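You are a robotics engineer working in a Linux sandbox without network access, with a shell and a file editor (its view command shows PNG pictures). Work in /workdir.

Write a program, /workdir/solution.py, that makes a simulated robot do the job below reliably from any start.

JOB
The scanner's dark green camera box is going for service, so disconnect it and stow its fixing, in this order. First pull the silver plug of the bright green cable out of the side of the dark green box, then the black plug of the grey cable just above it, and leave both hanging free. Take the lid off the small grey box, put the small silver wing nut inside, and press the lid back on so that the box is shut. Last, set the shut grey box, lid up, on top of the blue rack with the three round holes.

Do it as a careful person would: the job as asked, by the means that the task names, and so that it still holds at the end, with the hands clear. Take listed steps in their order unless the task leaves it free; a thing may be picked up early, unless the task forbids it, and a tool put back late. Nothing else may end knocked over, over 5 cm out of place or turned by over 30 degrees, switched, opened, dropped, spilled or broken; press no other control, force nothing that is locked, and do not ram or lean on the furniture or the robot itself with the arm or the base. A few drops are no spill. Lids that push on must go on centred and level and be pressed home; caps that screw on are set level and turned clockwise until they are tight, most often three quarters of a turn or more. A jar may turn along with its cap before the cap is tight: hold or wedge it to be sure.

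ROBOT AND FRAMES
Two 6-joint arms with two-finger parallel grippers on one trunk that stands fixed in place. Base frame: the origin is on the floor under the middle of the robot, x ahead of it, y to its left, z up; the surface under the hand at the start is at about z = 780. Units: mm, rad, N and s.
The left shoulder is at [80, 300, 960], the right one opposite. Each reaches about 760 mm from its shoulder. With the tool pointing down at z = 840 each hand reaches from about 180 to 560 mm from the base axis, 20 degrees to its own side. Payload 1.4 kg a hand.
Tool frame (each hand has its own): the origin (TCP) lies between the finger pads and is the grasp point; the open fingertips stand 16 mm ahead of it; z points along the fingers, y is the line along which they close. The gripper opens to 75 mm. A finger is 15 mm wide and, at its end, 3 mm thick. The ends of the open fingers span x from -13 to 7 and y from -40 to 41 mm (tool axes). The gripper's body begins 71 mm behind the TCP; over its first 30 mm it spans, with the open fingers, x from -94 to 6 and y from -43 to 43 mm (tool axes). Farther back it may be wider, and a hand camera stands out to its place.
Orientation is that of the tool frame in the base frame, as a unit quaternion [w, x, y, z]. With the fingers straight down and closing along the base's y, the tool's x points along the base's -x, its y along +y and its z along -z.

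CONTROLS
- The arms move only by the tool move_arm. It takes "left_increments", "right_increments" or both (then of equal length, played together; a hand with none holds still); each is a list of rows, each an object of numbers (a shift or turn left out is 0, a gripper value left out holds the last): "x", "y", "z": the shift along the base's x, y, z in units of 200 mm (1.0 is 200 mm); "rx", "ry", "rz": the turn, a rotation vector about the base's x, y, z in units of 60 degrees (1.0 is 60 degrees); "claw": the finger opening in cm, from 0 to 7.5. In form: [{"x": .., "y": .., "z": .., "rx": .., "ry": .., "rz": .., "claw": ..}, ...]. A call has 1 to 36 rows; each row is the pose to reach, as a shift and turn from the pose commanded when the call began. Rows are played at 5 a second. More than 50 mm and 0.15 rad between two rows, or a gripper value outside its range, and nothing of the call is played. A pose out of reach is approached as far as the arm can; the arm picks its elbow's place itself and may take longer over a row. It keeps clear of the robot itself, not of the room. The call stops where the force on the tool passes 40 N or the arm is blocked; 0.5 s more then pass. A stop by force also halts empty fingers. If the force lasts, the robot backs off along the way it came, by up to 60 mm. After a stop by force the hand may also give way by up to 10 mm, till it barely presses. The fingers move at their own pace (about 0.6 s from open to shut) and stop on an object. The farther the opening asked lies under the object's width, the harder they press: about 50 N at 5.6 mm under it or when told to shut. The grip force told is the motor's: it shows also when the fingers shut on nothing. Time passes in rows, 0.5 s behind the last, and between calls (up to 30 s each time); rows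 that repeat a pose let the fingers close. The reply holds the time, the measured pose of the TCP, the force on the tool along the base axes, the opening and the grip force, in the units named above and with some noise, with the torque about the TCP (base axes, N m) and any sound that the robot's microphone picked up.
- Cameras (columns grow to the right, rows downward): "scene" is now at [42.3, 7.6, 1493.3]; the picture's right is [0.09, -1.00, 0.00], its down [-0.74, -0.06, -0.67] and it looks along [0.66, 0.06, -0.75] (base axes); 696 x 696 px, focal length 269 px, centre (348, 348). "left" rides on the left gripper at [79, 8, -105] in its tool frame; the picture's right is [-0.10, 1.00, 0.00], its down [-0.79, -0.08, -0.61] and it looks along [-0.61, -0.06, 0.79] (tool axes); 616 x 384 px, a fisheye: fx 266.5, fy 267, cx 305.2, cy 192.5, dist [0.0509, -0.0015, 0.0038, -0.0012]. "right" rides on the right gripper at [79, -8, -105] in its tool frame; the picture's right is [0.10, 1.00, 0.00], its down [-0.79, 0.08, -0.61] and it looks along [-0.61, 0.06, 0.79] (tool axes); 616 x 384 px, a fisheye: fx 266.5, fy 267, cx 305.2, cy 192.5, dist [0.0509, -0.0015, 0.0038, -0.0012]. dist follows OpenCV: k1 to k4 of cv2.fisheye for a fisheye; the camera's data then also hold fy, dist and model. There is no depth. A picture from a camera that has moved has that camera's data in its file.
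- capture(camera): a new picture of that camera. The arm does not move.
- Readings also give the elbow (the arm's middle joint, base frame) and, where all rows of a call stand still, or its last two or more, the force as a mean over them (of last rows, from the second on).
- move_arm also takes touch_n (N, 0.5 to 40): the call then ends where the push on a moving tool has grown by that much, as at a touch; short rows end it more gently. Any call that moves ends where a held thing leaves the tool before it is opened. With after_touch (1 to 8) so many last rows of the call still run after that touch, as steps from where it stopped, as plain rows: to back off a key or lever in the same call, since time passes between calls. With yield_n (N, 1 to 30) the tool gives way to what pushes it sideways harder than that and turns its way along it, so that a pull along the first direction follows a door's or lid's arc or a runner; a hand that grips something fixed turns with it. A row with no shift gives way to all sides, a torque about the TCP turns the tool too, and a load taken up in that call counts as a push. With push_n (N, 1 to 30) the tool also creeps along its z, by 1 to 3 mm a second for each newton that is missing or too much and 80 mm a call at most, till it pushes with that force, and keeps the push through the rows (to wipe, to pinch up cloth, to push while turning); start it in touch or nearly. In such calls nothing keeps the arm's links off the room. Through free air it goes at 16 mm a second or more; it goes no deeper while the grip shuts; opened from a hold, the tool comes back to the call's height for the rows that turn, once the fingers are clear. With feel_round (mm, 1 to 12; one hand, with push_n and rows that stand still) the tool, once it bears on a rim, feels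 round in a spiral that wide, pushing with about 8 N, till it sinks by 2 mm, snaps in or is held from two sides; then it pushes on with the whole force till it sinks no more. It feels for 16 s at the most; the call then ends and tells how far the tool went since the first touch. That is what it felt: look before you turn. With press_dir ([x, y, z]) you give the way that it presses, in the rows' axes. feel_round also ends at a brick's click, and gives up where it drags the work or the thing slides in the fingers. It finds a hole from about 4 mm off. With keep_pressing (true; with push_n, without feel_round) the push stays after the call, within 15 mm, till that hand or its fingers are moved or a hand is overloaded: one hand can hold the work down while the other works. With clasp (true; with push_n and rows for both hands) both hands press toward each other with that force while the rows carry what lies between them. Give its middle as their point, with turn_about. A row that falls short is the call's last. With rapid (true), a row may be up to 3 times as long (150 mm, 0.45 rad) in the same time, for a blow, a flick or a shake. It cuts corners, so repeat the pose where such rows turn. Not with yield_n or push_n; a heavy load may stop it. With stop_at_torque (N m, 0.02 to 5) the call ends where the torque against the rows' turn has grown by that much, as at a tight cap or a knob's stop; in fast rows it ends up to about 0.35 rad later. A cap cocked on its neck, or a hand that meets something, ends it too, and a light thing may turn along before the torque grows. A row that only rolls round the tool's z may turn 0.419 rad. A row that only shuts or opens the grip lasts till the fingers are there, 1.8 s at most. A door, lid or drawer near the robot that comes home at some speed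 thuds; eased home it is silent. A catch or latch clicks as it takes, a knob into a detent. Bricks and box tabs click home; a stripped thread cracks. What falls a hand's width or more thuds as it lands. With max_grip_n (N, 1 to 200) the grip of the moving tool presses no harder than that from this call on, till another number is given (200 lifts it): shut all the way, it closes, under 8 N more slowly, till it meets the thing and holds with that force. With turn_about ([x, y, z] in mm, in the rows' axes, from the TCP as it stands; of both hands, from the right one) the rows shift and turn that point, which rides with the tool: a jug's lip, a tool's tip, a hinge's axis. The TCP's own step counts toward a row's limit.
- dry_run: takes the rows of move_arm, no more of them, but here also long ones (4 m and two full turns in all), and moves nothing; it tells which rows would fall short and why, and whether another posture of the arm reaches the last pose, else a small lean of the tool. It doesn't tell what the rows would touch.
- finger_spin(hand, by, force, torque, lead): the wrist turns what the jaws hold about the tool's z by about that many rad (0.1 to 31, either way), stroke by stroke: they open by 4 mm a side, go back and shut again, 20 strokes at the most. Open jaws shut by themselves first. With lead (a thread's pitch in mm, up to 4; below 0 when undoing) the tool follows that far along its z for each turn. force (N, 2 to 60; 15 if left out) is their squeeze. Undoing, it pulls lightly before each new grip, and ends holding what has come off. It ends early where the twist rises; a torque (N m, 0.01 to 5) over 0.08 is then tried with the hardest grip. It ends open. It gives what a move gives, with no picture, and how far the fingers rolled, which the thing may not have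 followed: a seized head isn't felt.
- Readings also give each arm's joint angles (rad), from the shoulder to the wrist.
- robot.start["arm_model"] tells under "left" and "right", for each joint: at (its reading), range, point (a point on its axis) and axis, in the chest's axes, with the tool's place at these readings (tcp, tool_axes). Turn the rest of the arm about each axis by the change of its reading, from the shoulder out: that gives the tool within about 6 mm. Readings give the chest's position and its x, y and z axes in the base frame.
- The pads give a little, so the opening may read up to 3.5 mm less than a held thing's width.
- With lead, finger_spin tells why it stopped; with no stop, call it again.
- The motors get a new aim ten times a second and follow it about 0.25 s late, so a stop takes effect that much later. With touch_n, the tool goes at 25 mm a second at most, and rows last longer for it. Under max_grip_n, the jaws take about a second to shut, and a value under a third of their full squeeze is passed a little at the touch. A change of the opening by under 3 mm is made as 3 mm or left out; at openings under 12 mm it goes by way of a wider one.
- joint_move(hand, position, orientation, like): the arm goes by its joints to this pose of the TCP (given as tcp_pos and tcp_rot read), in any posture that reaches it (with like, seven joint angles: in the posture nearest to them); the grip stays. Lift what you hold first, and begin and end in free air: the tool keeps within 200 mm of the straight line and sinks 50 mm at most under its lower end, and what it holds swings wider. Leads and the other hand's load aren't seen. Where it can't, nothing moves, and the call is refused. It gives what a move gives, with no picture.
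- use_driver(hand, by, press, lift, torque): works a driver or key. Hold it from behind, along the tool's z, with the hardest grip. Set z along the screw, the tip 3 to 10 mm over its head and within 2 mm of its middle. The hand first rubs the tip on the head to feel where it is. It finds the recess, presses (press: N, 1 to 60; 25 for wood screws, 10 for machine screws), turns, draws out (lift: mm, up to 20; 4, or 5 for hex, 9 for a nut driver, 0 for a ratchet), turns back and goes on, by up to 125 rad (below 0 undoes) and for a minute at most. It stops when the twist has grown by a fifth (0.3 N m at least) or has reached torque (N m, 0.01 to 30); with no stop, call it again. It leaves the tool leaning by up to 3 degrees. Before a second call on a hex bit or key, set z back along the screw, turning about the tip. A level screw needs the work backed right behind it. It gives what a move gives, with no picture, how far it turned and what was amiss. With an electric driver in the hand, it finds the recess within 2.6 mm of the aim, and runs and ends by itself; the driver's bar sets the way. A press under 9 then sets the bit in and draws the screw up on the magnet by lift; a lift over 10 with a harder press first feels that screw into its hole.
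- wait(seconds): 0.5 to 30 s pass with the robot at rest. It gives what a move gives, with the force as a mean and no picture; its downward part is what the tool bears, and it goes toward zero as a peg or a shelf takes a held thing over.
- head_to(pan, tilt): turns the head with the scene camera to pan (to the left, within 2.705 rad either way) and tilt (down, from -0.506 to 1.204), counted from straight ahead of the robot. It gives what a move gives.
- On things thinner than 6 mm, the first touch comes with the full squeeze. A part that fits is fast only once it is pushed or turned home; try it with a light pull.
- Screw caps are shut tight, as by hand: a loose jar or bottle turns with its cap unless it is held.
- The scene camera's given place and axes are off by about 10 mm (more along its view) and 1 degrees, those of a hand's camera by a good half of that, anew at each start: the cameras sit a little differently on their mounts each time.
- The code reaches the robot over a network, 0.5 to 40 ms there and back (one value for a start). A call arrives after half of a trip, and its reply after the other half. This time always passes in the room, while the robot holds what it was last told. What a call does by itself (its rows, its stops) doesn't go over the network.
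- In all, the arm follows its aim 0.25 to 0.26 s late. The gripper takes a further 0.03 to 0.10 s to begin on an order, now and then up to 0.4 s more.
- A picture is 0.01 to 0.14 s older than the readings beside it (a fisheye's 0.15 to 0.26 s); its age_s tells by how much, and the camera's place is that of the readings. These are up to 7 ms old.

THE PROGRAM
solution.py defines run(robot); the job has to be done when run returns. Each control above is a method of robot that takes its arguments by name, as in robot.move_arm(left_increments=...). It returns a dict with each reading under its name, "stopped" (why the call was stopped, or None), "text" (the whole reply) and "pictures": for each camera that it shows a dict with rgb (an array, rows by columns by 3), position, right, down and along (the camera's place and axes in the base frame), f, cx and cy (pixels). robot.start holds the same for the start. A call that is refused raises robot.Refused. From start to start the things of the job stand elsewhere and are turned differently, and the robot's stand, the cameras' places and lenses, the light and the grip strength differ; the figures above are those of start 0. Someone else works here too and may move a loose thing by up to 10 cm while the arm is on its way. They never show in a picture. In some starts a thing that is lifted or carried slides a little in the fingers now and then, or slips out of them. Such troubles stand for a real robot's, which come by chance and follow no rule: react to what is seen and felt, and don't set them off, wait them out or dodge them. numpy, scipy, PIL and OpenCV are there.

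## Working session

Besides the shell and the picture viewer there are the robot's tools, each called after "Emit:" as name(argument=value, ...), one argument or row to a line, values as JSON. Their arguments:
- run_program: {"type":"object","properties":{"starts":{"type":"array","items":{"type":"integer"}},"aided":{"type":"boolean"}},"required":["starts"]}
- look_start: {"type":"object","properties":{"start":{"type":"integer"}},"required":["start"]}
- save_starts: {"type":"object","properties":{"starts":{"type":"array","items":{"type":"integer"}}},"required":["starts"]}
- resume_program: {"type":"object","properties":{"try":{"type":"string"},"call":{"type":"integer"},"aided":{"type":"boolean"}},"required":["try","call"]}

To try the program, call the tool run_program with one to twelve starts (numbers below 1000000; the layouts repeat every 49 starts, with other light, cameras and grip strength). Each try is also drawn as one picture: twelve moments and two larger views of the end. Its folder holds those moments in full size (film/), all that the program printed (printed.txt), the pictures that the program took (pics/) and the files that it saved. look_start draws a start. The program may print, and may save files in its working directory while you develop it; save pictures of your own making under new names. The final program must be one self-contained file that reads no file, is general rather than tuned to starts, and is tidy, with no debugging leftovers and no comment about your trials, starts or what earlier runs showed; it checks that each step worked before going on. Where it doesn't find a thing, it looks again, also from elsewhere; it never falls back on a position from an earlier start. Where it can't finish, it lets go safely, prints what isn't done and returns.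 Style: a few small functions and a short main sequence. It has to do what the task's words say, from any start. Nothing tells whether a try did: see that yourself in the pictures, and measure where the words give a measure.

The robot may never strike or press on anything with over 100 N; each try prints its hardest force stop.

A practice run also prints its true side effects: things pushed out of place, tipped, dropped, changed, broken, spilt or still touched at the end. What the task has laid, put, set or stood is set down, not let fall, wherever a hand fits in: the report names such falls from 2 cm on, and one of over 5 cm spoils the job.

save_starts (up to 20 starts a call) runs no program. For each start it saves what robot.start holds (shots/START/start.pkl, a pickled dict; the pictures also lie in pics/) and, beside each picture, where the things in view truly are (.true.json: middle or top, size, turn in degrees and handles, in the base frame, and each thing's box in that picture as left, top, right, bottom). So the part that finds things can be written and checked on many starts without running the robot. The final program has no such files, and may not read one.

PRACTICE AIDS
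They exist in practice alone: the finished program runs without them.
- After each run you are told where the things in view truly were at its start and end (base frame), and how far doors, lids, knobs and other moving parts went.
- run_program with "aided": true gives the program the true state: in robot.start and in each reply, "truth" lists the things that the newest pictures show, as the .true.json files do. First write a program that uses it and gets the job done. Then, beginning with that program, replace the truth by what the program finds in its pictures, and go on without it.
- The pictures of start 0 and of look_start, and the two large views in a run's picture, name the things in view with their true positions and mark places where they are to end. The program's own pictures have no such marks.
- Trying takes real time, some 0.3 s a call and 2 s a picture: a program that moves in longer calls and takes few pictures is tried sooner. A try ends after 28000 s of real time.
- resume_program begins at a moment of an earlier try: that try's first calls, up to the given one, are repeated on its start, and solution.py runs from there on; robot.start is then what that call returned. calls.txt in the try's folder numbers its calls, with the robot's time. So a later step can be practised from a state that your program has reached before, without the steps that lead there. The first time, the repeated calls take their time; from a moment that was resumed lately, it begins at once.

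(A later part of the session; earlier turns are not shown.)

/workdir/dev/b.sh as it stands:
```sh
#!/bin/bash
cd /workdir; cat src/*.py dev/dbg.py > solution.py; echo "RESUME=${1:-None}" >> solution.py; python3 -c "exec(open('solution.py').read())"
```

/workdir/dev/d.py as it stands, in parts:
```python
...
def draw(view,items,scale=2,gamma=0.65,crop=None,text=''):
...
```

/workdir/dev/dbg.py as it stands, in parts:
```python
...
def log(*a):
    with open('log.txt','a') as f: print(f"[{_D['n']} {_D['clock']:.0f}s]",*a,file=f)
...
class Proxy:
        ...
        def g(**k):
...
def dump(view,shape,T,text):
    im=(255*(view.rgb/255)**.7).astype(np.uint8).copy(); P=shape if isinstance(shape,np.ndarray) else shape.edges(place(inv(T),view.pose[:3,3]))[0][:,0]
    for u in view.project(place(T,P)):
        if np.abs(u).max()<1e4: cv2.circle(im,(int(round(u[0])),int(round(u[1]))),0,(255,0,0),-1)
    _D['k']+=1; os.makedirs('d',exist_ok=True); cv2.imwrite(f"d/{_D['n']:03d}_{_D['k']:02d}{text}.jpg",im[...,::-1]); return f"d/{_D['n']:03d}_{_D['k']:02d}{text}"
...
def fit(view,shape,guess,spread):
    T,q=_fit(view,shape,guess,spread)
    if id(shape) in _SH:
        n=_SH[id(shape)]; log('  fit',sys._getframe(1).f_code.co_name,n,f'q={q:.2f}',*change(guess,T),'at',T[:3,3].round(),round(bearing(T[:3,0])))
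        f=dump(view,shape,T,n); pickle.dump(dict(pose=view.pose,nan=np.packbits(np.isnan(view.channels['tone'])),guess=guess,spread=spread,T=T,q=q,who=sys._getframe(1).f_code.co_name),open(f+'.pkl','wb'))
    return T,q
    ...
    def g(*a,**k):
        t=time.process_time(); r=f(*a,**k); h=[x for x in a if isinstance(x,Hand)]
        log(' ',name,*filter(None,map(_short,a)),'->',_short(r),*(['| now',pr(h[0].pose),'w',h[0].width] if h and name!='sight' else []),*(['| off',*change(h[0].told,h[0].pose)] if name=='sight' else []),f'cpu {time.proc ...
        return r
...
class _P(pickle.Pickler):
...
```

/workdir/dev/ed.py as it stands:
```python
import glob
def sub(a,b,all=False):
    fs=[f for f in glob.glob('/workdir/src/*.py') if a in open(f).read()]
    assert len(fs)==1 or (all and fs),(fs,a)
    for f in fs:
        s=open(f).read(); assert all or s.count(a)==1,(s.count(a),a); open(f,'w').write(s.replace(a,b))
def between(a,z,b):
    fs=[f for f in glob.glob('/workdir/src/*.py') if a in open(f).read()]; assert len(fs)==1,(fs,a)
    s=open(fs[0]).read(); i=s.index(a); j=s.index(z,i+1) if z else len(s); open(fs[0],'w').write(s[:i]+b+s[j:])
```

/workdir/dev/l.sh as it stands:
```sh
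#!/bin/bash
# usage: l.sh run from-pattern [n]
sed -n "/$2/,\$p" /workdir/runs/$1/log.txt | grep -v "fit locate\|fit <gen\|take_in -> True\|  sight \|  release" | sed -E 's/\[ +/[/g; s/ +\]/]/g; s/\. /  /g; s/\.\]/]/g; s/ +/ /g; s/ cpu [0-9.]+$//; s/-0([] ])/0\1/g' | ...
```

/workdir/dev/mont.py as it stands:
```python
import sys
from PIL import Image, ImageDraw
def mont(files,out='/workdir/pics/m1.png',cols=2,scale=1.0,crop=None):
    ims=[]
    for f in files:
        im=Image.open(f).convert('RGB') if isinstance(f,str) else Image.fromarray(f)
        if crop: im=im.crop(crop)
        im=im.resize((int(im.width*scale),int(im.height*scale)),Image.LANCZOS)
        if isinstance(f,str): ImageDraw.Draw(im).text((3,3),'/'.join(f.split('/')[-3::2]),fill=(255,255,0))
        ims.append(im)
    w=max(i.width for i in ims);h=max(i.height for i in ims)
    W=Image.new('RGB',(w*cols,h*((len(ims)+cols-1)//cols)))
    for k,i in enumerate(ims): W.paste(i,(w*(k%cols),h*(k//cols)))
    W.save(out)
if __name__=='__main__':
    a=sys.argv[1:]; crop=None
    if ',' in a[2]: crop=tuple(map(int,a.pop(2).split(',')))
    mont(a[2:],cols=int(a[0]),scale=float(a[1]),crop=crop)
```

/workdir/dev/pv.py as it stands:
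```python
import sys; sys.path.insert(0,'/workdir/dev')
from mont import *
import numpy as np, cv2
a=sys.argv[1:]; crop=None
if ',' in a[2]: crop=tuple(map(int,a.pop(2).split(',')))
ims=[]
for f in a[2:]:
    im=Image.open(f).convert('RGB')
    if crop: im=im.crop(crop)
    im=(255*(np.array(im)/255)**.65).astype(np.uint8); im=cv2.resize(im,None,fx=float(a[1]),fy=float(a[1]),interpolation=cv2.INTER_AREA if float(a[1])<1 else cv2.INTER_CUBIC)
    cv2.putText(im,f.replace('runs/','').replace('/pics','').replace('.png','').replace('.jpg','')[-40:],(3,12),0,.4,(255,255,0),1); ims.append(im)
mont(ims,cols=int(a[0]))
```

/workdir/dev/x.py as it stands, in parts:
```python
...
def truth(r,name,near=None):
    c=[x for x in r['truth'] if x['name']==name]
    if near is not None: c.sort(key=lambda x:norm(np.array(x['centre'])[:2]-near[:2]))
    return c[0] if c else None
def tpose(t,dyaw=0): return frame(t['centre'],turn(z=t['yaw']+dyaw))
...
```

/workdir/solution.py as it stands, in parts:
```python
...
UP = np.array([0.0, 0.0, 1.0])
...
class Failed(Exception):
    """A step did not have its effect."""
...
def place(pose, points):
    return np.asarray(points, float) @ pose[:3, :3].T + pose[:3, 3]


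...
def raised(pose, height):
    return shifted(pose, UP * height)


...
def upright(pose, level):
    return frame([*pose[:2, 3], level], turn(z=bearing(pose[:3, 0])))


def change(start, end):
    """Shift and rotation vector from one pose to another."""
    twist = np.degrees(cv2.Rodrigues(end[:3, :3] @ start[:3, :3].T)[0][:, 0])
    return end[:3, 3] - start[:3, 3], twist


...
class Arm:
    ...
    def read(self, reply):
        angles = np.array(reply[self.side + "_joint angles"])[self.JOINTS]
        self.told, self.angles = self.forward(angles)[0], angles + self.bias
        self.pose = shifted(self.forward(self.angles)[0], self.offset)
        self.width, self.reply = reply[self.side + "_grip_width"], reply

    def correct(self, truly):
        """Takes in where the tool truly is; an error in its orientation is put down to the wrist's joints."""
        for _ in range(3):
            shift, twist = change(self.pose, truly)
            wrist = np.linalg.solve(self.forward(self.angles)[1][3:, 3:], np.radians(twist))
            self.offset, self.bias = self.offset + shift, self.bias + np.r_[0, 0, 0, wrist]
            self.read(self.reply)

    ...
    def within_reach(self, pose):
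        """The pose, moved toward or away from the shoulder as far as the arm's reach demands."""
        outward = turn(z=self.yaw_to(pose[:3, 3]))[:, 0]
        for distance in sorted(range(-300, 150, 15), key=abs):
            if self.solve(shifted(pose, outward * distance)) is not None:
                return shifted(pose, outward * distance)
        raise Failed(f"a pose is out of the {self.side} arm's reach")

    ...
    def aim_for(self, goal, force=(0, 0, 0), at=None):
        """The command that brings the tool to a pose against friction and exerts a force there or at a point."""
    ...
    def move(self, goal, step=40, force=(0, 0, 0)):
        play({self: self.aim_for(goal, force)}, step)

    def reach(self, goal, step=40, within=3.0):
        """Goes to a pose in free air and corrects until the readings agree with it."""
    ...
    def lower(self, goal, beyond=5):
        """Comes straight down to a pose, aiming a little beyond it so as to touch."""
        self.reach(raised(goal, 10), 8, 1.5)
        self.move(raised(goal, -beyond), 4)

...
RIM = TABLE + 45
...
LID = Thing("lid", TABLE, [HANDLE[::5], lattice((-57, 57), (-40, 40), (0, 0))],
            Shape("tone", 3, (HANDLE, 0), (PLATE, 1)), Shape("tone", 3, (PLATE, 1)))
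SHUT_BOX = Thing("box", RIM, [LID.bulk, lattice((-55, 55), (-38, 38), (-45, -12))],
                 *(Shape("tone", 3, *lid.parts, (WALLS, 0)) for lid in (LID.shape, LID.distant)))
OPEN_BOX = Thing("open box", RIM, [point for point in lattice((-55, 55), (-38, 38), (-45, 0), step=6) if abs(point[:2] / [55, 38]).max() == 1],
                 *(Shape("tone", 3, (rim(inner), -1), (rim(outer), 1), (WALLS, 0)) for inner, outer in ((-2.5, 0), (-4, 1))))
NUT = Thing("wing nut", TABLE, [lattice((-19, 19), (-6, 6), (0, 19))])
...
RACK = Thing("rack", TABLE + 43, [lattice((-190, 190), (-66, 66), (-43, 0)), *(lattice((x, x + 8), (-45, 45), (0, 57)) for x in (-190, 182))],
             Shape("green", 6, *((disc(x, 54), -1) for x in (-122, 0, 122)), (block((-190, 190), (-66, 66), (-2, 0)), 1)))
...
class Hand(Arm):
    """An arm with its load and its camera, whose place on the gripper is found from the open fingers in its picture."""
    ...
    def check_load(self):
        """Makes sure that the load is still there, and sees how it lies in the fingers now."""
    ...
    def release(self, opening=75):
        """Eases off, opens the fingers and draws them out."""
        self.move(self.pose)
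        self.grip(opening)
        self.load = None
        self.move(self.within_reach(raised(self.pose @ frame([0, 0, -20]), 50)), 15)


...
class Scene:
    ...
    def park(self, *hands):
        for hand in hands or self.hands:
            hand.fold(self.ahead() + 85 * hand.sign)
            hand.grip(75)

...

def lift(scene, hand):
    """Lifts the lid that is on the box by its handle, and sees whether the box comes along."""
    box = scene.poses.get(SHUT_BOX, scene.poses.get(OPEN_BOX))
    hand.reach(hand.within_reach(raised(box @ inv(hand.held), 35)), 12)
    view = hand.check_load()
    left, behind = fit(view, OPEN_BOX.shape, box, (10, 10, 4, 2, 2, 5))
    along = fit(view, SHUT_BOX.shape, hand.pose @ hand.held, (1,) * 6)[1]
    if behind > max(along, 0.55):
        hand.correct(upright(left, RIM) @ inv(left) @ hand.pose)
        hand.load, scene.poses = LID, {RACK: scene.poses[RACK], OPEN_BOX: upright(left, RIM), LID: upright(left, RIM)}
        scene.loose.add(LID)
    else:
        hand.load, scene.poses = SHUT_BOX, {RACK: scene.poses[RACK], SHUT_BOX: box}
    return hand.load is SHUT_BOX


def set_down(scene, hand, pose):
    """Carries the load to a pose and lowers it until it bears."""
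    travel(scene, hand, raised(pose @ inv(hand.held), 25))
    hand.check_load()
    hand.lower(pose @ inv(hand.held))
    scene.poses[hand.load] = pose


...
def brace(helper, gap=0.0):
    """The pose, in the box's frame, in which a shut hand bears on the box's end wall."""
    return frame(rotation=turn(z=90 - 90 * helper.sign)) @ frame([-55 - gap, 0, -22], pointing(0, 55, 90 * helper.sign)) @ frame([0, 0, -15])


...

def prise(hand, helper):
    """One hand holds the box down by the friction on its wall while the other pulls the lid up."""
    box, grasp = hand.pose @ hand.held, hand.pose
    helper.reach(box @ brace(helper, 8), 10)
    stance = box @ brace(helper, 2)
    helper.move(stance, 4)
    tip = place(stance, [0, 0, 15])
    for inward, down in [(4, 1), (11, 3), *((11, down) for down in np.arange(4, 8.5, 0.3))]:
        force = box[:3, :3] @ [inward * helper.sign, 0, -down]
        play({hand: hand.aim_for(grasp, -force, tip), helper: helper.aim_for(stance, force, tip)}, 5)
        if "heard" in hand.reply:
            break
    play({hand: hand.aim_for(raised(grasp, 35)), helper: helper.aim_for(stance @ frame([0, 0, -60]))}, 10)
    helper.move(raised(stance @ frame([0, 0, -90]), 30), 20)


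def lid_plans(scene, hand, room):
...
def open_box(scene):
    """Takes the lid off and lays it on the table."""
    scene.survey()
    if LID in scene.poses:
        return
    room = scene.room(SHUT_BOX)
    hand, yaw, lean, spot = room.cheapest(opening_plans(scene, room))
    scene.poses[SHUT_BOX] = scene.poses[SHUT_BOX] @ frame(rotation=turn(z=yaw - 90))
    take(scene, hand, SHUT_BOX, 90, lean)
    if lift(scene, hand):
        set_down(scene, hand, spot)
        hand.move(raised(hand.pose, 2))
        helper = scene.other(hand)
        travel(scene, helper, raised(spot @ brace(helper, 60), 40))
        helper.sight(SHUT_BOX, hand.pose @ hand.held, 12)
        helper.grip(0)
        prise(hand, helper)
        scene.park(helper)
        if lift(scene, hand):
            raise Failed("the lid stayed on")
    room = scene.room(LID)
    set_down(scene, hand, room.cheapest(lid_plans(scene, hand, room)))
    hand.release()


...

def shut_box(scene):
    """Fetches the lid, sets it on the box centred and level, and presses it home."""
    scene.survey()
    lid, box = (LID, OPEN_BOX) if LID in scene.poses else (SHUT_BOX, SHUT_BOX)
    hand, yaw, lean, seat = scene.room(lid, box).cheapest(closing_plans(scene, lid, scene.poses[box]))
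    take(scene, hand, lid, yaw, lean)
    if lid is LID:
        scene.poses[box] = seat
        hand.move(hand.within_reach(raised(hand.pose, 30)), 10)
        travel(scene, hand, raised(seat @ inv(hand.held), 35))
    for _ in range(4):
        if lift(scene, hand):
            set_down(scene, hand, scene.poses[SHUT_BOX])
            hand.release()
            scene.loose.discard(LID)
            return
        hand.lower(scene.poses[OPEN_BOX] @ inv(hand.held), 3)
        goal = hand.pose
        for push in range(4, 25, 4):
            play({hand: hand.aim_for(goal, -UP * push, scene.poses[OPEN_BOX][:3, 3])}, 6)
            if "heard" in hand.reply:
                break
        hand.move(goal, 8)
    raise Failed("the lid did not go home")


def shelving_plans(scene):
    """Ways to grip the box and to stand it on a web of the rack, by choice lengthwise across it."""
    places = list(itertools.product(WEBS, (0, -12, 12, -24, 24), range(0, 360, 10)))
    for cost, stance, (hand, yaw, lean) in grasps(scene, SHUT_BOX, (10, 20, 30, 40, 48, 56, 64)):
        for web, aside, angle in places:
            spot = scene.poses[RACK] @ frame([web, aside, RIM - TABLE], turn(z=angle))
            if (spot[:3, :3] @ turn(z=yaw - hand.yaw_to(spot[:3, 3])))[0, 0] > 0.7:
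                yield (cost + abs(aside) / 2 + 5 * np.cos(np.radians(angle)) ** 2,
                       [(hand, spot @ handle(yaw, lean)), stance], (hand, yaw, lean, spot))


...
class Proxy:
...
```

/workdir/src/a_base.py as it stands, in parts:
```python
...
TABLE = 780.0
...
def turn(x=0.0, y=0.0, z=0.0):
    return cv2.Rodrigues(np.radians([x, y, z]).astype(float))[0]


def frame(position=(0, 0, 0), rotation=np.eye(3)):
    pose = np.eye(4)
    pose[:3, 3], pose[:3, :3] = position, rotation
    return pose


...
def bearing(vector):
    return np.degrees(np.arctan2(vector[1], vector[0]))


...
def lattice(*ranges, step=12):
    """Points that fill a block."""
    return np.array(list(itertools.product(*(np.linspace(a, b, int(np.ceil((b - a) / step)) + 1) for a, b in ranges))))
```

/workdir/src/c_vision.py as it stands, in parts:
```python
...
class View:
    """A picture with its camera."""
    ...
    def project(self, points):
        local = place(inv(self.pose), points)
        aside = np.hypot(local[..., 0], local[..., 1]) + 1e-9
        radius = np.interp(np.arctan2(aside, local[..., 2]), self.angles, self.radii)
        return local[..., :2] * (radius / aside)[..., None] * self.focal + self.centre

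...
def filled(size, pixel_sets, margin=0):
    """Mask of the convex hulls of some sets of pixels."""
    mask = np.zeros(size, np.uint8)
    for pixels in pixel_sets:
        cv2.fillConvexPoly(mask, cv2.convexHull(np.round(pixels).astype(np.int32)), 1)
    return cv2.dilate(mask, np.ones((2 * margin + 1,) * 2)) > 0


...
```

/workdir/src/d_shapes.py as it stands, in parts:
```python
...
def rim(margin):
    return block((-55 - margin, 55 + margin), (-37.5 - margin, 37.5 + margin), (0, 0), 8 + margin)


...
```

```bash
cd /workdir; dev/l.sh 039_start1 "STEP take" 75 | grep "cheapest\|TRUE\|fit sight\|prise\|FAILED\|set_down" | head -32; echo; dev/l.sh 039_start13 "STEP take" 34; echo; dev/l.sh 039_start5 "STEP set" 30 | grep -v "fit sight box"
```

```text
[38 60s] TRUE lid [348, 400, 835] -90.0 0 | box [348, 400, 802] -90.0 0
[38 60s] cheapest -> (right, 270, 20, [400 -175 825] [0 0 -54.4])
[45 73s] fit sight box q=0.76 [-7.3 -5.2 0] [-0.9 2.2 0.6] at [348 -57 825] -90
[48 77s] fit sight box q=0.79 [-0.6 -0.4 -0.3] [0.1 -0.1 0.3] at [355 -52 825] -91
[54 84s] TRUE box [347, -52, 835] -90.0 1 | lid [347, -52, 868] -90.0 1
[59 92s] TRUE box [392, -175, 828] -53.0 1 | lid [392, -175, 861] -53.0 1
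[62 97s] set_down right [400 -175 825] [0 0 -54.4] -> | now [396.2 -176.6 846.2] [-179.8 19.4 -144.1] w 49.0 
[70 109s] TRUE box [392, -174, 804] -54.0 0 | lid [392, -174, 837] -54.0 0
[70 109s] fit sight box q=0.64 [2.8 1.6 -5.1] [-0.6 -0.1 2.1] at [401 -173 819] -52
[92 134s] prise right left -> | now [394.8 -176.6 883.9] [-179.9 19 -144.4] w 49.0 
[98 144s] TRUE box [393, -173, 840] -54.0 0 | lid [393, -173, 873] -54.0 0
[98 144s] FAILED Failed('the lid stayed on') ['open_box']
[107 154s] TRUE box [392, -172, 828] -53.0 0 | lid [393, -172, 861] -53.0 0
[109 158s] set_down right [400 -175 825] [0 0 -54.4] -> | now [396.9 -177.3 846.2] [-179.9 19.4 -144.1] w 49.0 
[124 173s] TRUE box [394, -174, 802] -53.0 0
[124 173s] cheapest -> (right, 90, 20, [375 -225 825] [0 0 -59]) 
[132 184s] TRUE lid [394, -174, 835] -53.0 0
[132 184s] fit sight box q=0.72 [-1 1.1 -1.9] [-0.7 0.1 -0.4] at [400 -175 823] -54
[135 187s] fit sight box q=0.75 [-0.2 0 0.1] [0.3 0.2 0.2] at [401 -177 825] -54
[141 194s] TRUE box [392, -175, 836] -54.0 1 | lid [393, -175, 869] -54.0 1
[146 202s] TRUE box [366, -222, 826] -58.0 1 | lid [366, -221, 858] -58.0 1
[148 205s] set_down right [375 -225 825] [0 0 -59] -> | now [372.6 -225.9 847.5] [-179.2 19.8 -149.1] w 49.0 
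[156 217s] TRUE box [370, -220, 805] -59.0 1 | lid [370, -220, 838] -59.0 1
[156 217s] fit sight box q=0.68 [1.2 3.2 3] [-0.3 -0.3 -0.3] at [376 -221 829] -59
[179 244s] prise right left -> | now [371.1 -225.3 885.2] [-179.2 19.5 -149.1] w 49.0 
[185 255s] TRUE box [369, -220, 840] -59.0 1 | lid [369, -220, 873] -59.0 1
[185 255s] FAILED Failed('the lid stayed on') ['open_box']
[194 265s] TRUE box [367, -221, 828] -58.0 1 | lid [367, -220, 861] -58.0 1
[196 268s] set_down right [375 -225 825] [0 0 -59] -> | now [373.2 -226.4 847.5] [-179.6 19.8 -149.2] w 49.0 
[211 283s] TRUE box [370, -220, 802] -59.0 0
[211 283s] cheapest -> (right, 90, 20, [400 -150 825] [0 0 -52.9])
[218 294s] TRUE lid [370, -220, 835] -59.0 0

[34 50s] STEP take the lid off the box
[43 65s] cheapest -> (right, 270, 10, [325 -350 825] [0 0 -67.8]) 
[50 76s] fit sight box q=0.79 [16.6 -0.6 1.8] [0.9 -1.1 -2.6] at [369 -438 827] -137
[53 79s] fit sight box q=0.73 [1.1 1.6 0.4] [0.1 0.1 0.2] at [353 -436 825] -134
[56 83s] close_on right box [1.1 -0.1 24.5] [170.4 0.2 -89.8] (44, 54) -> | now [350.5 -435.3 849.4] [179.9 9.8 136] w 49.0 
[59 86s] TRUE box [365, -435, 835] -135.0 1 | lid [365, -435, 868] -135.0 1
[59 86s] fit check_load box q=0.82 [0.1 0.3 0] [0.1 -0.2 -0.1] at [351 -438 858] -134
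[59 86s] fit lift openbox q=0.65 [-1.5 -8.8 1.8] [-6.4 -10.6 0.7] at [350 -446 827] -133
[59 86s] fit lift box q=0.48 [-0.4 0.2 1.3] [-0.3 -0.2 0.2] at [351 -438 859] -134
[59 86s] lift right -> False | now [359.1 -442.3 880.4] [-177.1 -2.9 136.3] w 49.0
[59 86s] cheapest -> [475 -175 780] [0 0 -73.5] 
[68 100s] TRUE box [496, -123, 808] -75.0 10 | lid [491, -124, 841] -75.0 10 | lid [684, -118, 835] -135.0 0 | box [684, -118, 802] -135.0 0
[68 100s] fit check_load lid q=0.89 [-0.7 -0.5 0] [-0.8 4.4 0.1] at [482 -173 813] -73
[74 106s] set_down right [475 -175 780] [0 0 -73.5] -> | now [489.2 -169.4 821.8] [-179.6 19.4 -163.4] w 49.0 
[77 109s] STEP put the wing nut in the box
[86 121s] TRUE box [470, -123, 802] -72.0 0
[93 135s] TRUE lid [470, -123, 835] -72.0 0
[96 141s] take_in -> False
[103 155s] take_in -> False
[103 155s] FAILED Failed('the wing nut is not to be seen') ['stow_nut', 'seek_nut']
[103 155s] STEP let go
[112 169s] STEP put the wing nut in the box
[131 201s] take_in -> False
[138 216s] take_in -> False
[138 216s] FAILED Failed('the wing nut is not to be seen') ['stow_nut', 'seek_nut']
[138 216s] STEP let go
[147 230s] STEP put the wing nut in the box
[166 253s] take_in -> False
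[173 267s] take_in -> False
[173 267s] FAILED Failed('the wing nut is not to be seen') ['stow_nut', 'seek_nut']
[173 267s] STEP let go
[183 282s] END

[220 315s] STEP set the box on the rack
[229 326s] TRUE box [520, -98, 802] -42.0 0 | nut [525, -102, 794] 141.0 0
[229 326s] cheapest -> (right, 90, 64, [769.4 -162.3 868] [0 0 -76])
[237 364s] TRUE lid [520, -98, 835] -41.0 0
[237 364s] fit sight rack q=0.67 [6.2 -9.5 2.7] [-0.3 -0.5 -0.2] at [830 -209 826] 124
[251 382s] close_on right box [11.1 -0.4 16.3] [116.2 0.3 -90.2] (44, 54) -> | now [511.1 -105.2 841.6] [179.6 64 -132.1] w 49.0 
[253 386s] note stopped in row 5 (right hand): the held thing left the tool; the commanded pose is now the measured one None []
[253 386s] FAILED Failed('a move was stopped: stopped in row 5 (right hand): the held thing left the tool; the commanded pose is now the measured one') ['shelve_box', 'se
[253 386s] STEP let go
[263 399s] STEP set the box on the rack
[272 405s] TRUE box [511, -100, 802] -41.0 0 | nut [516, -103, 794] 142.0 0
[272 405s] cheapest -> (right, 90, 64, [769.2 -162.1 868] [0 0 -75.8])
[279 443s] TRUE lid [511, -100, 835] -41.0 0
[279 443s] fit sight rack q=0.67 [0.1 0.1 1.1] [0 0.2 0] at [823 -199 824] 124
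[294 460s] close_on right box [10.4 -1.1 17.9] [116.2 0 -90.3] (44, 54) -> | now [501.1 -106.8 842.9] [179.4 64 -131.9] w 48.7 
[304 472s] TRUE box [775, -161, 868] -76.0 1 | nut [777, -167, 859] 107.0 1 | lid [775, -161, 901] -76.0 1
[304 472s] fit check_load box q=0.77 [1.8 3.5 -1.1] [0.1 0.1 -0.8] at [772 -160 894] -77
[310 480s] set_down right [769.2 -162.1 868] [0 0 -75.8] -> | now [761.7 -166.3 892.3] [180 66.9 -164.9] w 48.7 
[320 492s] TRUE box [781, -162, 848] -75.0 0 | nut [783, -168, 840] 108.0 0 | rack [831, -197, 830] 124.0 0
[320 492s] END
```

```bash
cd /workdir; python3 dev/pv.py 3 1 110,0,510,260 runs/039_start13/d/059*[0-9]box.jpg runs/039_start13/d/059*openbox.jpg runs/039_start1/d/070*.jpg runs/039_start1/d/156*.jpg runs/039_start5/d/237*.jpg
```

```text
(no output)
```

View /workdir/pics/m1.png

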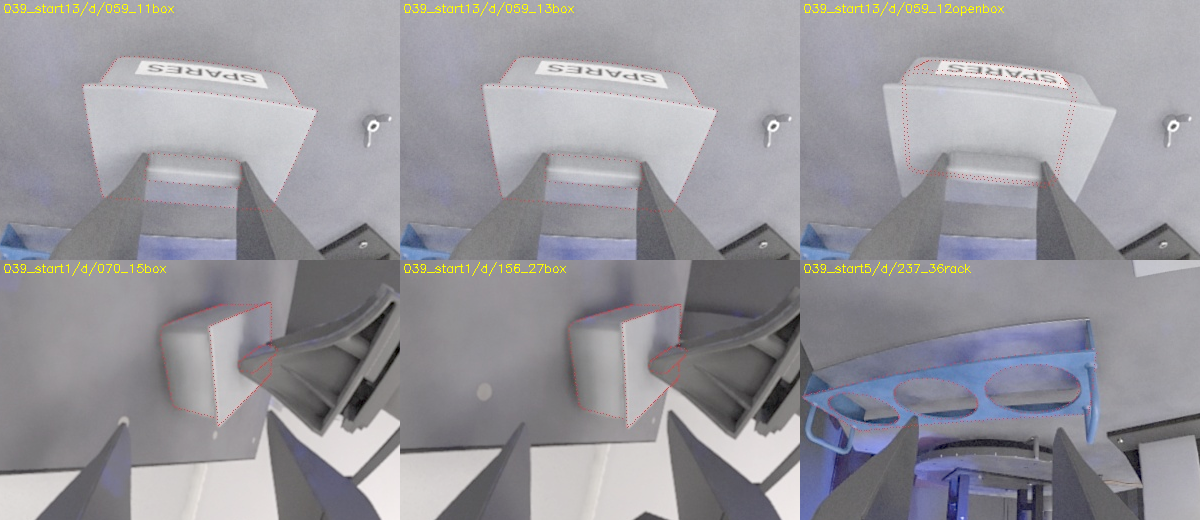

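```bash
cd /workdir; python3 - <<'E'
exec(open('/workdir/dev/ed.py').read())
between('def lift(','def set_down','''def lift(scene, hand, likely_shut):
    """Lifts the lid by its handle, and sees whether the box comes along or is left standing open."""
    box = scene.poses.get(SHUT_BOX, scene.poses.get(OPEN_BOX))
    hand.reach(hand.within_reach(raised(box @ inv(hand.held), 35)), 12)
    seen, quality = fit(hand.check_load(), OPEN_BOX.shape, box, (10, 10, 4, 2, 2, 5))
    if quality > (0.75 if likely_shut else 0.55) and norm(change(seen, upright(seen, RIM))) < 9:
        box = upright(seen, RIM)
        hand.correct(box @ inv(seen) @ hand.pose)
        hand.load, scene.poses = LID, {RACK: scene.poses[RACK], OPEN_BOX: box, LID: box}
        scene.loose.add(LID)
    else:
        hand.load, scene.poses = SHUT_BOX, {RACK: scene.poses[RACK], SHUT_BOX: box}
        scene.loose.discard(LID)
    return hand.load is SHUT_BOX


''')
sub('''    if lift(scene, hand):
        set_down(scene, hand, spot)''','''    if lift(scene, hand, LID not in scene.loose):
        set_down(scene, hand, spot)''')
sub('''        prise(hand, helper)
        scene.park(helper)
        if lift(scene, hand):''','''        popped = prise(hand, helper)
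        scene.park(helper)
        if lift(scene, hand, not popped):''')
sub('''        if "heard" in hand.reply:
            break
    play({hand: hand.aim_for(raised''','''        popped = "heard" in hand.reply
        if popped:
            break
    play({hand: hand.aim_for(raised''')
sub('''-90]), 30), 20)
''','''-90]), 30), 20)
    return popped
''')
between('''    for _ in range(4):
        if lift''','def shelving_plans','''    snapped = False
    for _ in range(4):
        if lift(scene, hand, snapped):
            set_down(scene, hand, scene.poses[SHUT_BOX])
            hand.release()
            return
        snapped = press_lid(hand, scene.poses[OPEN_BOX])
    raise Failed("the lid did not go home")


''')
sub('''def shut_box(scene):''','''def press_lid(hand, box):
    """Lays the lid on the rim and presses on its middle, harder and harder until it snaps in."""
    hand.lower(box @ inv(hand.held), 3)
    resting = hand.pose
    for push in range(4, 25, 4):
        play({hand: hand.aim_for(resting, -UP * push, box[:3, 3])}, 6)
        snapped = "heard" in hand.reply
        if snapped:
            break
    hand.move(resting, 8)
    return snapped


def shut_box(scene):''')
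E
cat >> dev/dbg.py <<'E'
_prise=prise
def prise(hand,helper,*a):
    global play
    _P(open(f"prise_{_D['n']}.pkl",'wb')).dump([{**h.__dict__,'reply':{k:v for k,v in h.reply.items() if k!='pictures'}} for h in (hand,helper)])
    box=hand.pose@hand.held; g=hand.pose; p0=play; rows=[]
    def pl(aims,*a,**k):
        p0(aims,*a,**k)
        if len(aims)==2: rows.append(np.r_[place(inv(hand.pose@hand.held)@helper.pose,[0,0,15])+[55*helper.sign,0,22],(inv(box)@hand.pose@hand.held)[[0,2],3]])
    play=pl
    try: return _prise(hand,helper,*a)
    finally: play=p0; log('BRACE',len(rows)-1,*[''.join(f'{x:.0f},' for x in r) for r in rows[:-1]])
def hands_at(robot,path):
    class U(pickle.Unpickler):
        def persistent_load(s,i): return robot if i=='robot' else {t.name:t for t in(LID,SHUT_BOX,OPEN_BOX,RACK,NUT)}[i]
    H=[Hand.__new__(Hand) for _ in range(2)]
    for h,x in zip(H,U(open('/workdir/runs/'+path,'rb')).load()): h.__dict__.update(x)
    return H
E
dev/b.sh "('039_start1',$(ls runs/039_start1/state_* | sed 's/.*_//; s/.pkl//' | sort -n | sed -n 3p),1)"; echo TRIES=1 >> solution.py; tail -2 solution.py; ls runs/039_start1/state_*
```

```text
RESUME=('039_start1',29,1)
TRIES=1
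runs/039_start1/state_0.pkl
runs/039_start1/state_115.pkl
runs/039_start1/state_15.pkl
runs/039_start1/state_202.pkl
runs/039_start1/state_279.pkl
runs/039_start1/state_29.pkl
runs/039_start1/state_324.pkl
runs/039_start1/state_383.pkl
```

Emit:
resume_program(
  try="039_start1",
  call=29,
  aided=true,
)

```text
start 1: the program ran to its end; ended at 158 s after 80 calls; force stops 0; side effects: none; picture: runs/040_start1/film.png
truly, at the start (base frame, mm): data plug middle [600.0, 226.0, 1226.0], turned -120.0 degrees; trigger plug middle [609.0, 231.0, 1268.0], turned -120.0 degrees; parts box middle [348.0, -50.0, 802.0], turned -90.0 degrees; wing nut middle [393.0, 142.0, 790.0], turned -44.0 degrees; blue component rack middle [591.0, -80.0, 830.0], turned 110.0 degrees; parts box lid middle [348.0, 400.0, 835.0], turned -90.0 degrees; parts box middle [348.0, 400.0, 802.0], turned -90.0 degrees; parts box lid middle [348.0, -50.0, 835.0], turned -90.0 degrees; black scanner lead middle [712.0, 447.0, 937.0]; spray can button middle [605.0, 615.0, 927.0], slid to -0.0 (shut 0.0, open 4.0); matting spray can middle [605.0, 615.0, 848.0], turned -90.0 degrees; black link cable middle [657.0, 389.0, 1161.0]; green data cable middle [604.0, 291.0, 1241.0]; camera box data socket middle [629.0, 209.0, 1226.0], slid to -0.0 (shut 0.0, open 0.0); grey trigger cable middle [604.0, 282.0, 1270.0]
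truly, at the end (base frame, mm): data plug middle [602.0, 245.0, 1178.0], turned -129.0 degrees; trigger plug middle [610.0, 236.0, 1241.0], turned -121.0 degrees; parts box middle [393.0, -168.0, 802.0], turned -53.0 degrees; wing nut middle [393.0, 142.0, 790.0], turned -44.0 degrees; blue component rack middle [591.0, -80.0, 830.0], turned 110.0 degrees; parts box lid middle [503.0, -342.0, 790.0], turned -66.0 degrees; parts box lid middle [348.0, 400.0, 835.0], turned -90.0 degrees; gauge block middle [370.0, 770.0, 794.0], turned -85.0 degrees; parts box middle [348.0, 400.0, 802.0], turned -90.0 degrees; gauge block middle [370.0, 835.0, 791.0], turned -89.0 degrees; gauge block tray middle [370.0, 835.0, 784.0], turned -90.0 degrees
truly, parts that move: spray can button slides from 0 (shut) to 4 (open) mm: -0 at the start, -0 to -0 on the way, -0 at the end; camera box data socket slides from 0 (shut) to 0 (open) mm: -0 at the start, -0 to -0 on the way, 0 at the end; camera box trigger socket slides from 0 (shut) to 0 (open) mm: 0 at the start, 0 to 0 on the way, 0 at the end
```

```bash
cd /workdir; grep "BRACE\|note" runs/040_start1/log.txt; ls runs/040_start1/prise*; head -2 runs/040_start1/calls.txt
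```

```text
[91 131s]    note None pop []
[92 132s] BRACE 17 1,-2,-2,-2,2, 4,-1,-2,-4,2, 5,-1,-2,-5,2, 4,-1,-2,-3,3, 4,-1,-3,-4,3, 4,-3,-3,-3,3, 4,-4,-4,-3,4, 4,-3,-4,-3,4, 4,-2,-5,-3,4, 4,-2,-4,-3,4, 4,-4,-7,-4,4, 4,-4,-8,-4,4, 4,-2,-11,-5,4, 4,-5,-14,-6,5, 4,-4,-18,-8,5, 3,-4,-22,-9,6, 4,-6,-23,-9,6,
runs/040_start1/prise_71.pkl
1 5.5 s move_arm
2 6.8 s move_arm
```

```bash
cd /workdir; cat > dev/e26.py <<'E'
def run(robot):
    robot=Proxy(robot); hand,helper=hands_at(robot,PATH)
    hand.reach(raised(hand.pose,LIFT),5,1.5)
    box, grasp = hand.pose @ hand.held, hand.pose
    helper.reach(raised(box @ brace(helper, 8),DZ), 10,2); stance = raised(box @ brace(helper, 0),DZ); helper.move(stance, 4); tip = place(stance, [0, 0, 15]); rows=[]
    try:
      for n in NS:
        force = box[:3, :3] @ [n * helper.sign, 0, -n*MU]
        play({hand: hand.aim_for(grasp, -force, tip), helper: helper.aim_for(stance, force, tip)}, 5)
        rows.append(np.r_[n,place(inv(hand.pose@hand.held)@helper.pose,[0,0,15])+[55*helper.sign,0,0],(inv(box)@hand.pose@hand.held)[[0,2],3],norm(change(hand.told,hand.aim),axis=1)])
        if 'heard' in hand.reply: break
    except Failed as e: print(e)
    print(hand.reply.get('heard'),*[''.join(f'{x:.0f},' for x in r) for r in rows])
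E
cat > dev/x26.sh <<'E'
cd /workdir; dev/b.sh; cat dev/e26.py >> solution.py; echo "PATH='040_start1/prise_71.pkl'; NS=[4,7,*range(9,19)]; $1" >> solution.py
E
bash dev/x26.sh "LIFT=0;DZ=0;MU=.5"
```

```text
(no output)
```

Emit:
resume_program(
  try="040_start1",
  call=71,
)

```text
start 1: the program ran to its end; ended at 122 s after 10 calls; force stops 0; side effects: grey box/cap is still touched; picture: runs/041_start1/film.png
truly, at the start (base frame, mm): data plug middle [600.0, 226.0, 1226.0], turned -120.0 degrees; trigger plug middle [609.0, 231.0, 1268.0], turned -120.0 degrees; parts box middle [348.0, -50.0, 802.0], turned -90.0 degrees; wing nut middle [393.0, 142.0, 790.0], turned -44.0 degrees; blue component rack middle [591.0, -80.0, 830.0], turned 110.0 degrees; parts box lid middle [348.0, 400.0, 835.0], turned -90.0 degrees; parts box middle [348.0, 400.0, 802.0], turned -90.0 degrees; parts box lid middle [348.0, -50.0, 835.0], turned -90.0 degrees; black scanner lead middle [712.0, 447.0, 937.0]; spray can button middle [605.0, 615.0, 927.0], slid to -0.0 (shut 0.0, open 4.0); matting spray can middle [605.0, 615.0, 848.0], turned -90.0 degrees; black link cable middle [657.0, 389.0, 1161.0]; green data cable middle [604.0, 291.0, 1241.0]; camera box data socket middle [629.0, 209.0, 1226.0], slid to -0.0 (shut 0.0, open 0.0); grey trigger cable middle [604.0, 282.0, 1270.0]
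truly, at the end (base frame, mm): data plug middle [602.0, 245.0, 1178.0], turned -129.0 degrees; trigger plug middle [610.0, 236.0, 1241.0], turned -121.0 degrees; parts box middle [397.0, -182.0, 802.0], turned -53.0 degrees; wing nut middle [393.0, 142.0, 790.0], turned -44.0 degrees; blue component rack middle [591.0, -80.0, 830.0], turned 110.0 degrees; parts box lid middle [378.0, -143.0, 849.0], turned -53.0 degrees
truly, parts that move: spray can button slides from 0 (shut) to 4 (open) mm: -0 at the start, -0 to -0 on the way, -0 at the end; camera box data socket slides from 0 (shut) to 0 (open) mm: -0 at the start, -0 to -0 on the way, 0 at the end; camera box trigger socket slides from 0 (shut) to 0 (open) mm: 0 at the start, 0 to 0 on the way, 0 at the end
pop 4,1,-1,-25,-0,1,26,6, 7,2,-2,-26,-1,2,42,10, 9,3,-3,-25,-2,2,53,13, 10,4,-1,-25,-2,2,59,14, 11,4,1,-25,-3,2,65,15, 12,4,-2,-26,-2,2,71,17, 13,47,-10,-42,-39,13,42,10,
```

```bash
cd /workdir; bash dev/x26.sh "LIFT=4;DZ=-11;MU=.5"
```

```text
(no output)
```

Emit:
resume_program(
  try="040_start1",
  call=71,
)

```text
start 1: the program ran to its end; ended at 124 s after 12 calls; force stops 0; side effects: grey box/cap is still touched; picture: runs/042_start1/film.png
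truly, at the start (base frame, mm): data plug middle [600.0, 226.0, 1226.0], turned -120.0 degrees; trigger plug middle [609.0, 231.0, 1268.0], turned -120.0 degrees; parts box middle [348.0, -50.0, 802.0], turned -90.0 degrees; wing nut middle [393.0, 142.0, 790.0], turned -44.0 degrees; blue component rack middle [591.0, -80.0, 830.0], turned 110.0 degrees; parts box lid middle [348.0, 400.0, 835.0], turned -90.0 degrees; parts box middle [348.0, 400.0, 802.0], turned -90.0 degrees; parts box lid middle [348.0, -50.0, 835.0], turned -90.0 degrees; black scanner lead middle [712.0, 447.0, 937.0]; spray can button middle [605.0, 615.0, 927.0], slid to -0.0 (shut 0.0, open 4.0); matting spray can middle [605.0, 615.0, 848.0], turned -90.0 degrees; black link cable middle [657.0, 389.0, 1161.0]; green data cable middle [604.0, 291.0, 1241.0]; camera box data socket middle [629.0, 209.0, 1226.0], slid to -0.0 (shut 0.0, open 0.0); grey trigger cable middle [604.0, 282.0, 1270.0]
truly, at the end (base frame, mm): data plug middle [602.0, 245.0, 1178.0], turned -129.0 degrees; trigger plug middle [610.0, 236.0, 1241.0], turned -121.0 degrees; parts box middle [399.0, -187.0, 802.0], turned -53.0 degrees; wing nut middle [393.0, 142.0, 790.0], turned -44.0 degrees; blue component rack middle [591.0, -80.0, 830.0], turned 110.0 degrees; parts box lid middle [367.0, -132.0, 856.0], turned -52.0 degrees
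truly, parts that move: spray can button slides from 0 (shut) to 4 (open) mm: -0 at the start, -0 to -0 on the way, -0 at the end; camera box data socket slides from 0 (shut) to 0 (open) mm: -0 at the start, -0 to -0 on the way, -0 at the end
pop 4,1,-1,-36,0,2,27,6, 7,2,-2,-36,-2,2,44,11, 9,4,-1,-36,-2,1,55,13, 10,4,-1,-37,-2,2,61,15, 11,5,-2,-36,-3,2,67,16, 12,5,1,-36,-3,2,72,18, 13,6,0,-36,-4,1,78,19, 14,6,-1,-37,-4,2,83,20, 15,70,-14,-51,-55,16,42,10,
```

```bash
cd /workdir; cat > dev/s4.py <<'E'
exec(open('/workdir/dev/d.py').read())
def headviews(pat):
    for d in sorted(glob.glob('/workdir/runs/'+pat)):
        S=[pickle.load(open(f,'rb')) for f in sorted(glob.glob(d+'/d/000*scanner.pkl'))]
        if not S: continue
        S=max(S,key=lambda r:r['q'])['T']
        seeds = place(frame(S[:3, 3] * [1, 1, 0], turn(z=bearing(S[:3,0])+30)), lattice((-280, -100), (-350, 0), (TABLE, TABLE)))
        for f in sorted(glob.glob(d+'/d/*.pic')):
            p=pickle.load(open(f,'rb'))
            if 'dist' not in p: yield f[14:-4],p,seeds,[(g,pickle.load(open(g,'rb'))) for g in sorted(glob.glob(f[:-4]+'_*.pkl'))]
if __name__=='__main__':
  ims=[]
  for n,p,seeds,F in headviews('03[79]*'):
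    v=View(p); ob=[r for g,r in F if 'openbox' in g]
    if ob and '13' not in n:
        r=max(ob,key=lambda r:r['q']); T=r['T']
        m=filled(v.rgb.shape[:2],[v.project(place(T,rim(-9)))])&filled(v.rgb.shape[:2],[v.project(place(T,rim(-4)-35*UP))])
        t=np.log(v.channels['tone']).astype(np.float32); g=cv2.morphologyEx(t,cv2.MORPH_BLACKHAT,np.ones((7,7)))+cv2.morphologyEx(t,cv2.MORPH_TOPHAT,np.ones((5,5)))
        ims.append(draw(v,[(rim(0)[:1],T)],scale=2,crop=(100,100),text=f"{n[9:]} q{r['q']:.2f} {g[m].max():.2f}"))
    if not F:
        b=min([t for t in p['truth'] if t['name']=='parts box'],key=lambda t:-t['centre'][2]); rk=truth(p,'blue component rack')
        if b['centre'][2]>830:
            B,q=fit(v,SHUT_BOX.distant,upright(tpose(b),870),(11,11,1,.5,.5,10)); R,q2=fit(v,RACK.shape,upright(tpose(rk),823),(38,38,1,.5,.5,10)); R3,q3=fit(v,RACK.shape,upright(tpose(rk),825.5),(38,38,1,.5,.5,10))
            print(n,round(q,2),round(q2,2),round(q3,2),(inv(R3)@B)[:2,3],(inv(tpose(rk))@tpose(b))[:2,3],b['foot_top_z'])
  mont(ims,cols=4)
E
python3 dev/s4.py
```

```text
037_start0/d/435 0.97 0.68 0.69 [54.2 -1.3] [60.7 -0.2] [826.0, 871.0]
039_start1/d/436 0.94 0.74 0.74 [57.9 -7.1] [59.7 -2.6] [826.0, 871.0]
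039_start5/d/320 0.91 0.61 0.62 [52.5 17.1] [57.  21.9] [826.0, 871.0]
039_start8/d/263 0.91 0.49 0.49 [-50.5   3.7] [-55.8  -0.5] [826.0, 871.0]Traceback (most recent call last):
  File "/workdir/dev/s4.py", line 25, in <module>
    mont(ims,cols=4)
    ~~~~^^^^^^^^^^^^
  File "/workdir/dev/mont.py", line 11, in mont
    w=max(i.width for i in ims);h=max(i.height for i in ims)
ValueError: max() iterable argument is empty
```

View /workdir/pics/m1.png

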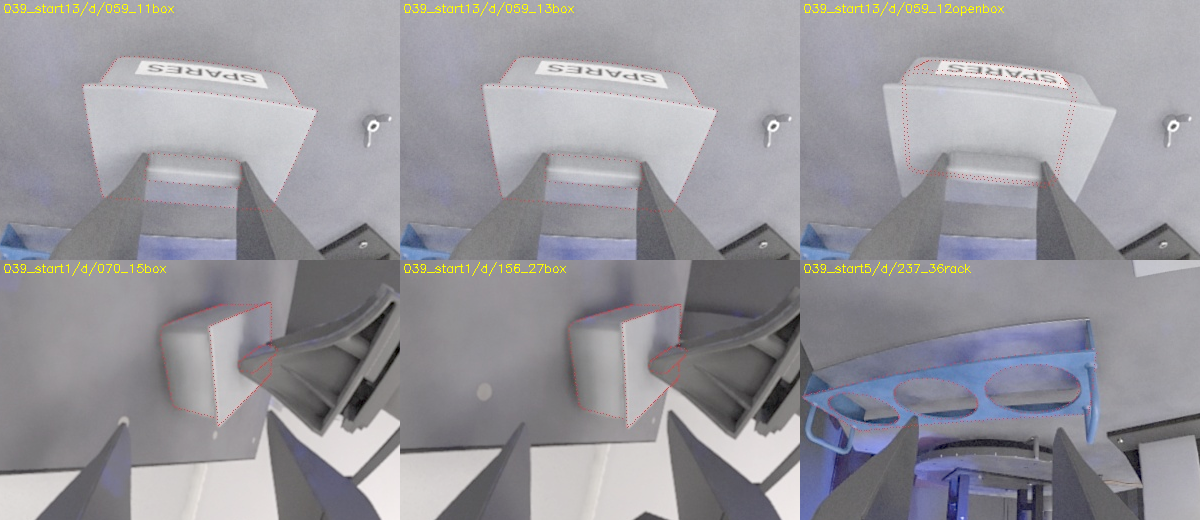

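```bash
cd /workdir; rm pics/m1.png; sed -i 's/_SH={id(t.shape):t.name.replace(. .,..) for t in(LID,SHUT_BOX,OPEN_BOX,RACK)}/_SH={id(s):t.name.replace(" ","") for t in(LID,SHUT_BOX,OPEN_BOX,RACK) for s in(t.shape,t.distant)}/' dev/dbg.py; grep -c "t.distant" dev/dbg.py; cat > dev/s5.py <<'E'
exec(open('/workdir/dev/s4.py').read().split("if __name__")[0])
ims=[]
for n,p,seeds,F in headviews('039_start[158]'):
    log=open('runs/'+n[:-6]+'/log.txt').read(); step=log[:log.index(f'[{int(n[-3:])} ')].split('STEP')[-1][:8]
    if 'put' in step or 'press' in step:
        v=View(p); b=min([t for t in p['truth'] if t['name']=='parts box'],key=lambda t:t['centre'][1]); T,q=fit(v,OPEN_BOX.distant,upright(tpose(b),825),(11,11,1,.5,.5,10))
        m=filled(v.rgb.shape[:2],[v.project(place(T,rim(-10)))])&filled(v.rgb.shape[:2],[v.project(place(T,rim(-4)-35*UP))])
        t=np.log(v.channels['tone']).astype(np.float32); g=cv2.morphologyEx(t,cv2.MORPH_BLACKHAT,np.ones((5,5)))+cv2.morphologyEx(t,cv2.MORPH_TOPHAT,np.ones((5,5)))
        ims.append(draw(v,[(rim(0)[::10],T)],scale=2,crop=(90,80),text=f"{n[9:]} q{q:.2f} {g[m].max():.2f}"))
mont(ims,cols=6)
E
python3 dev/s5.py
```

```text
1
```

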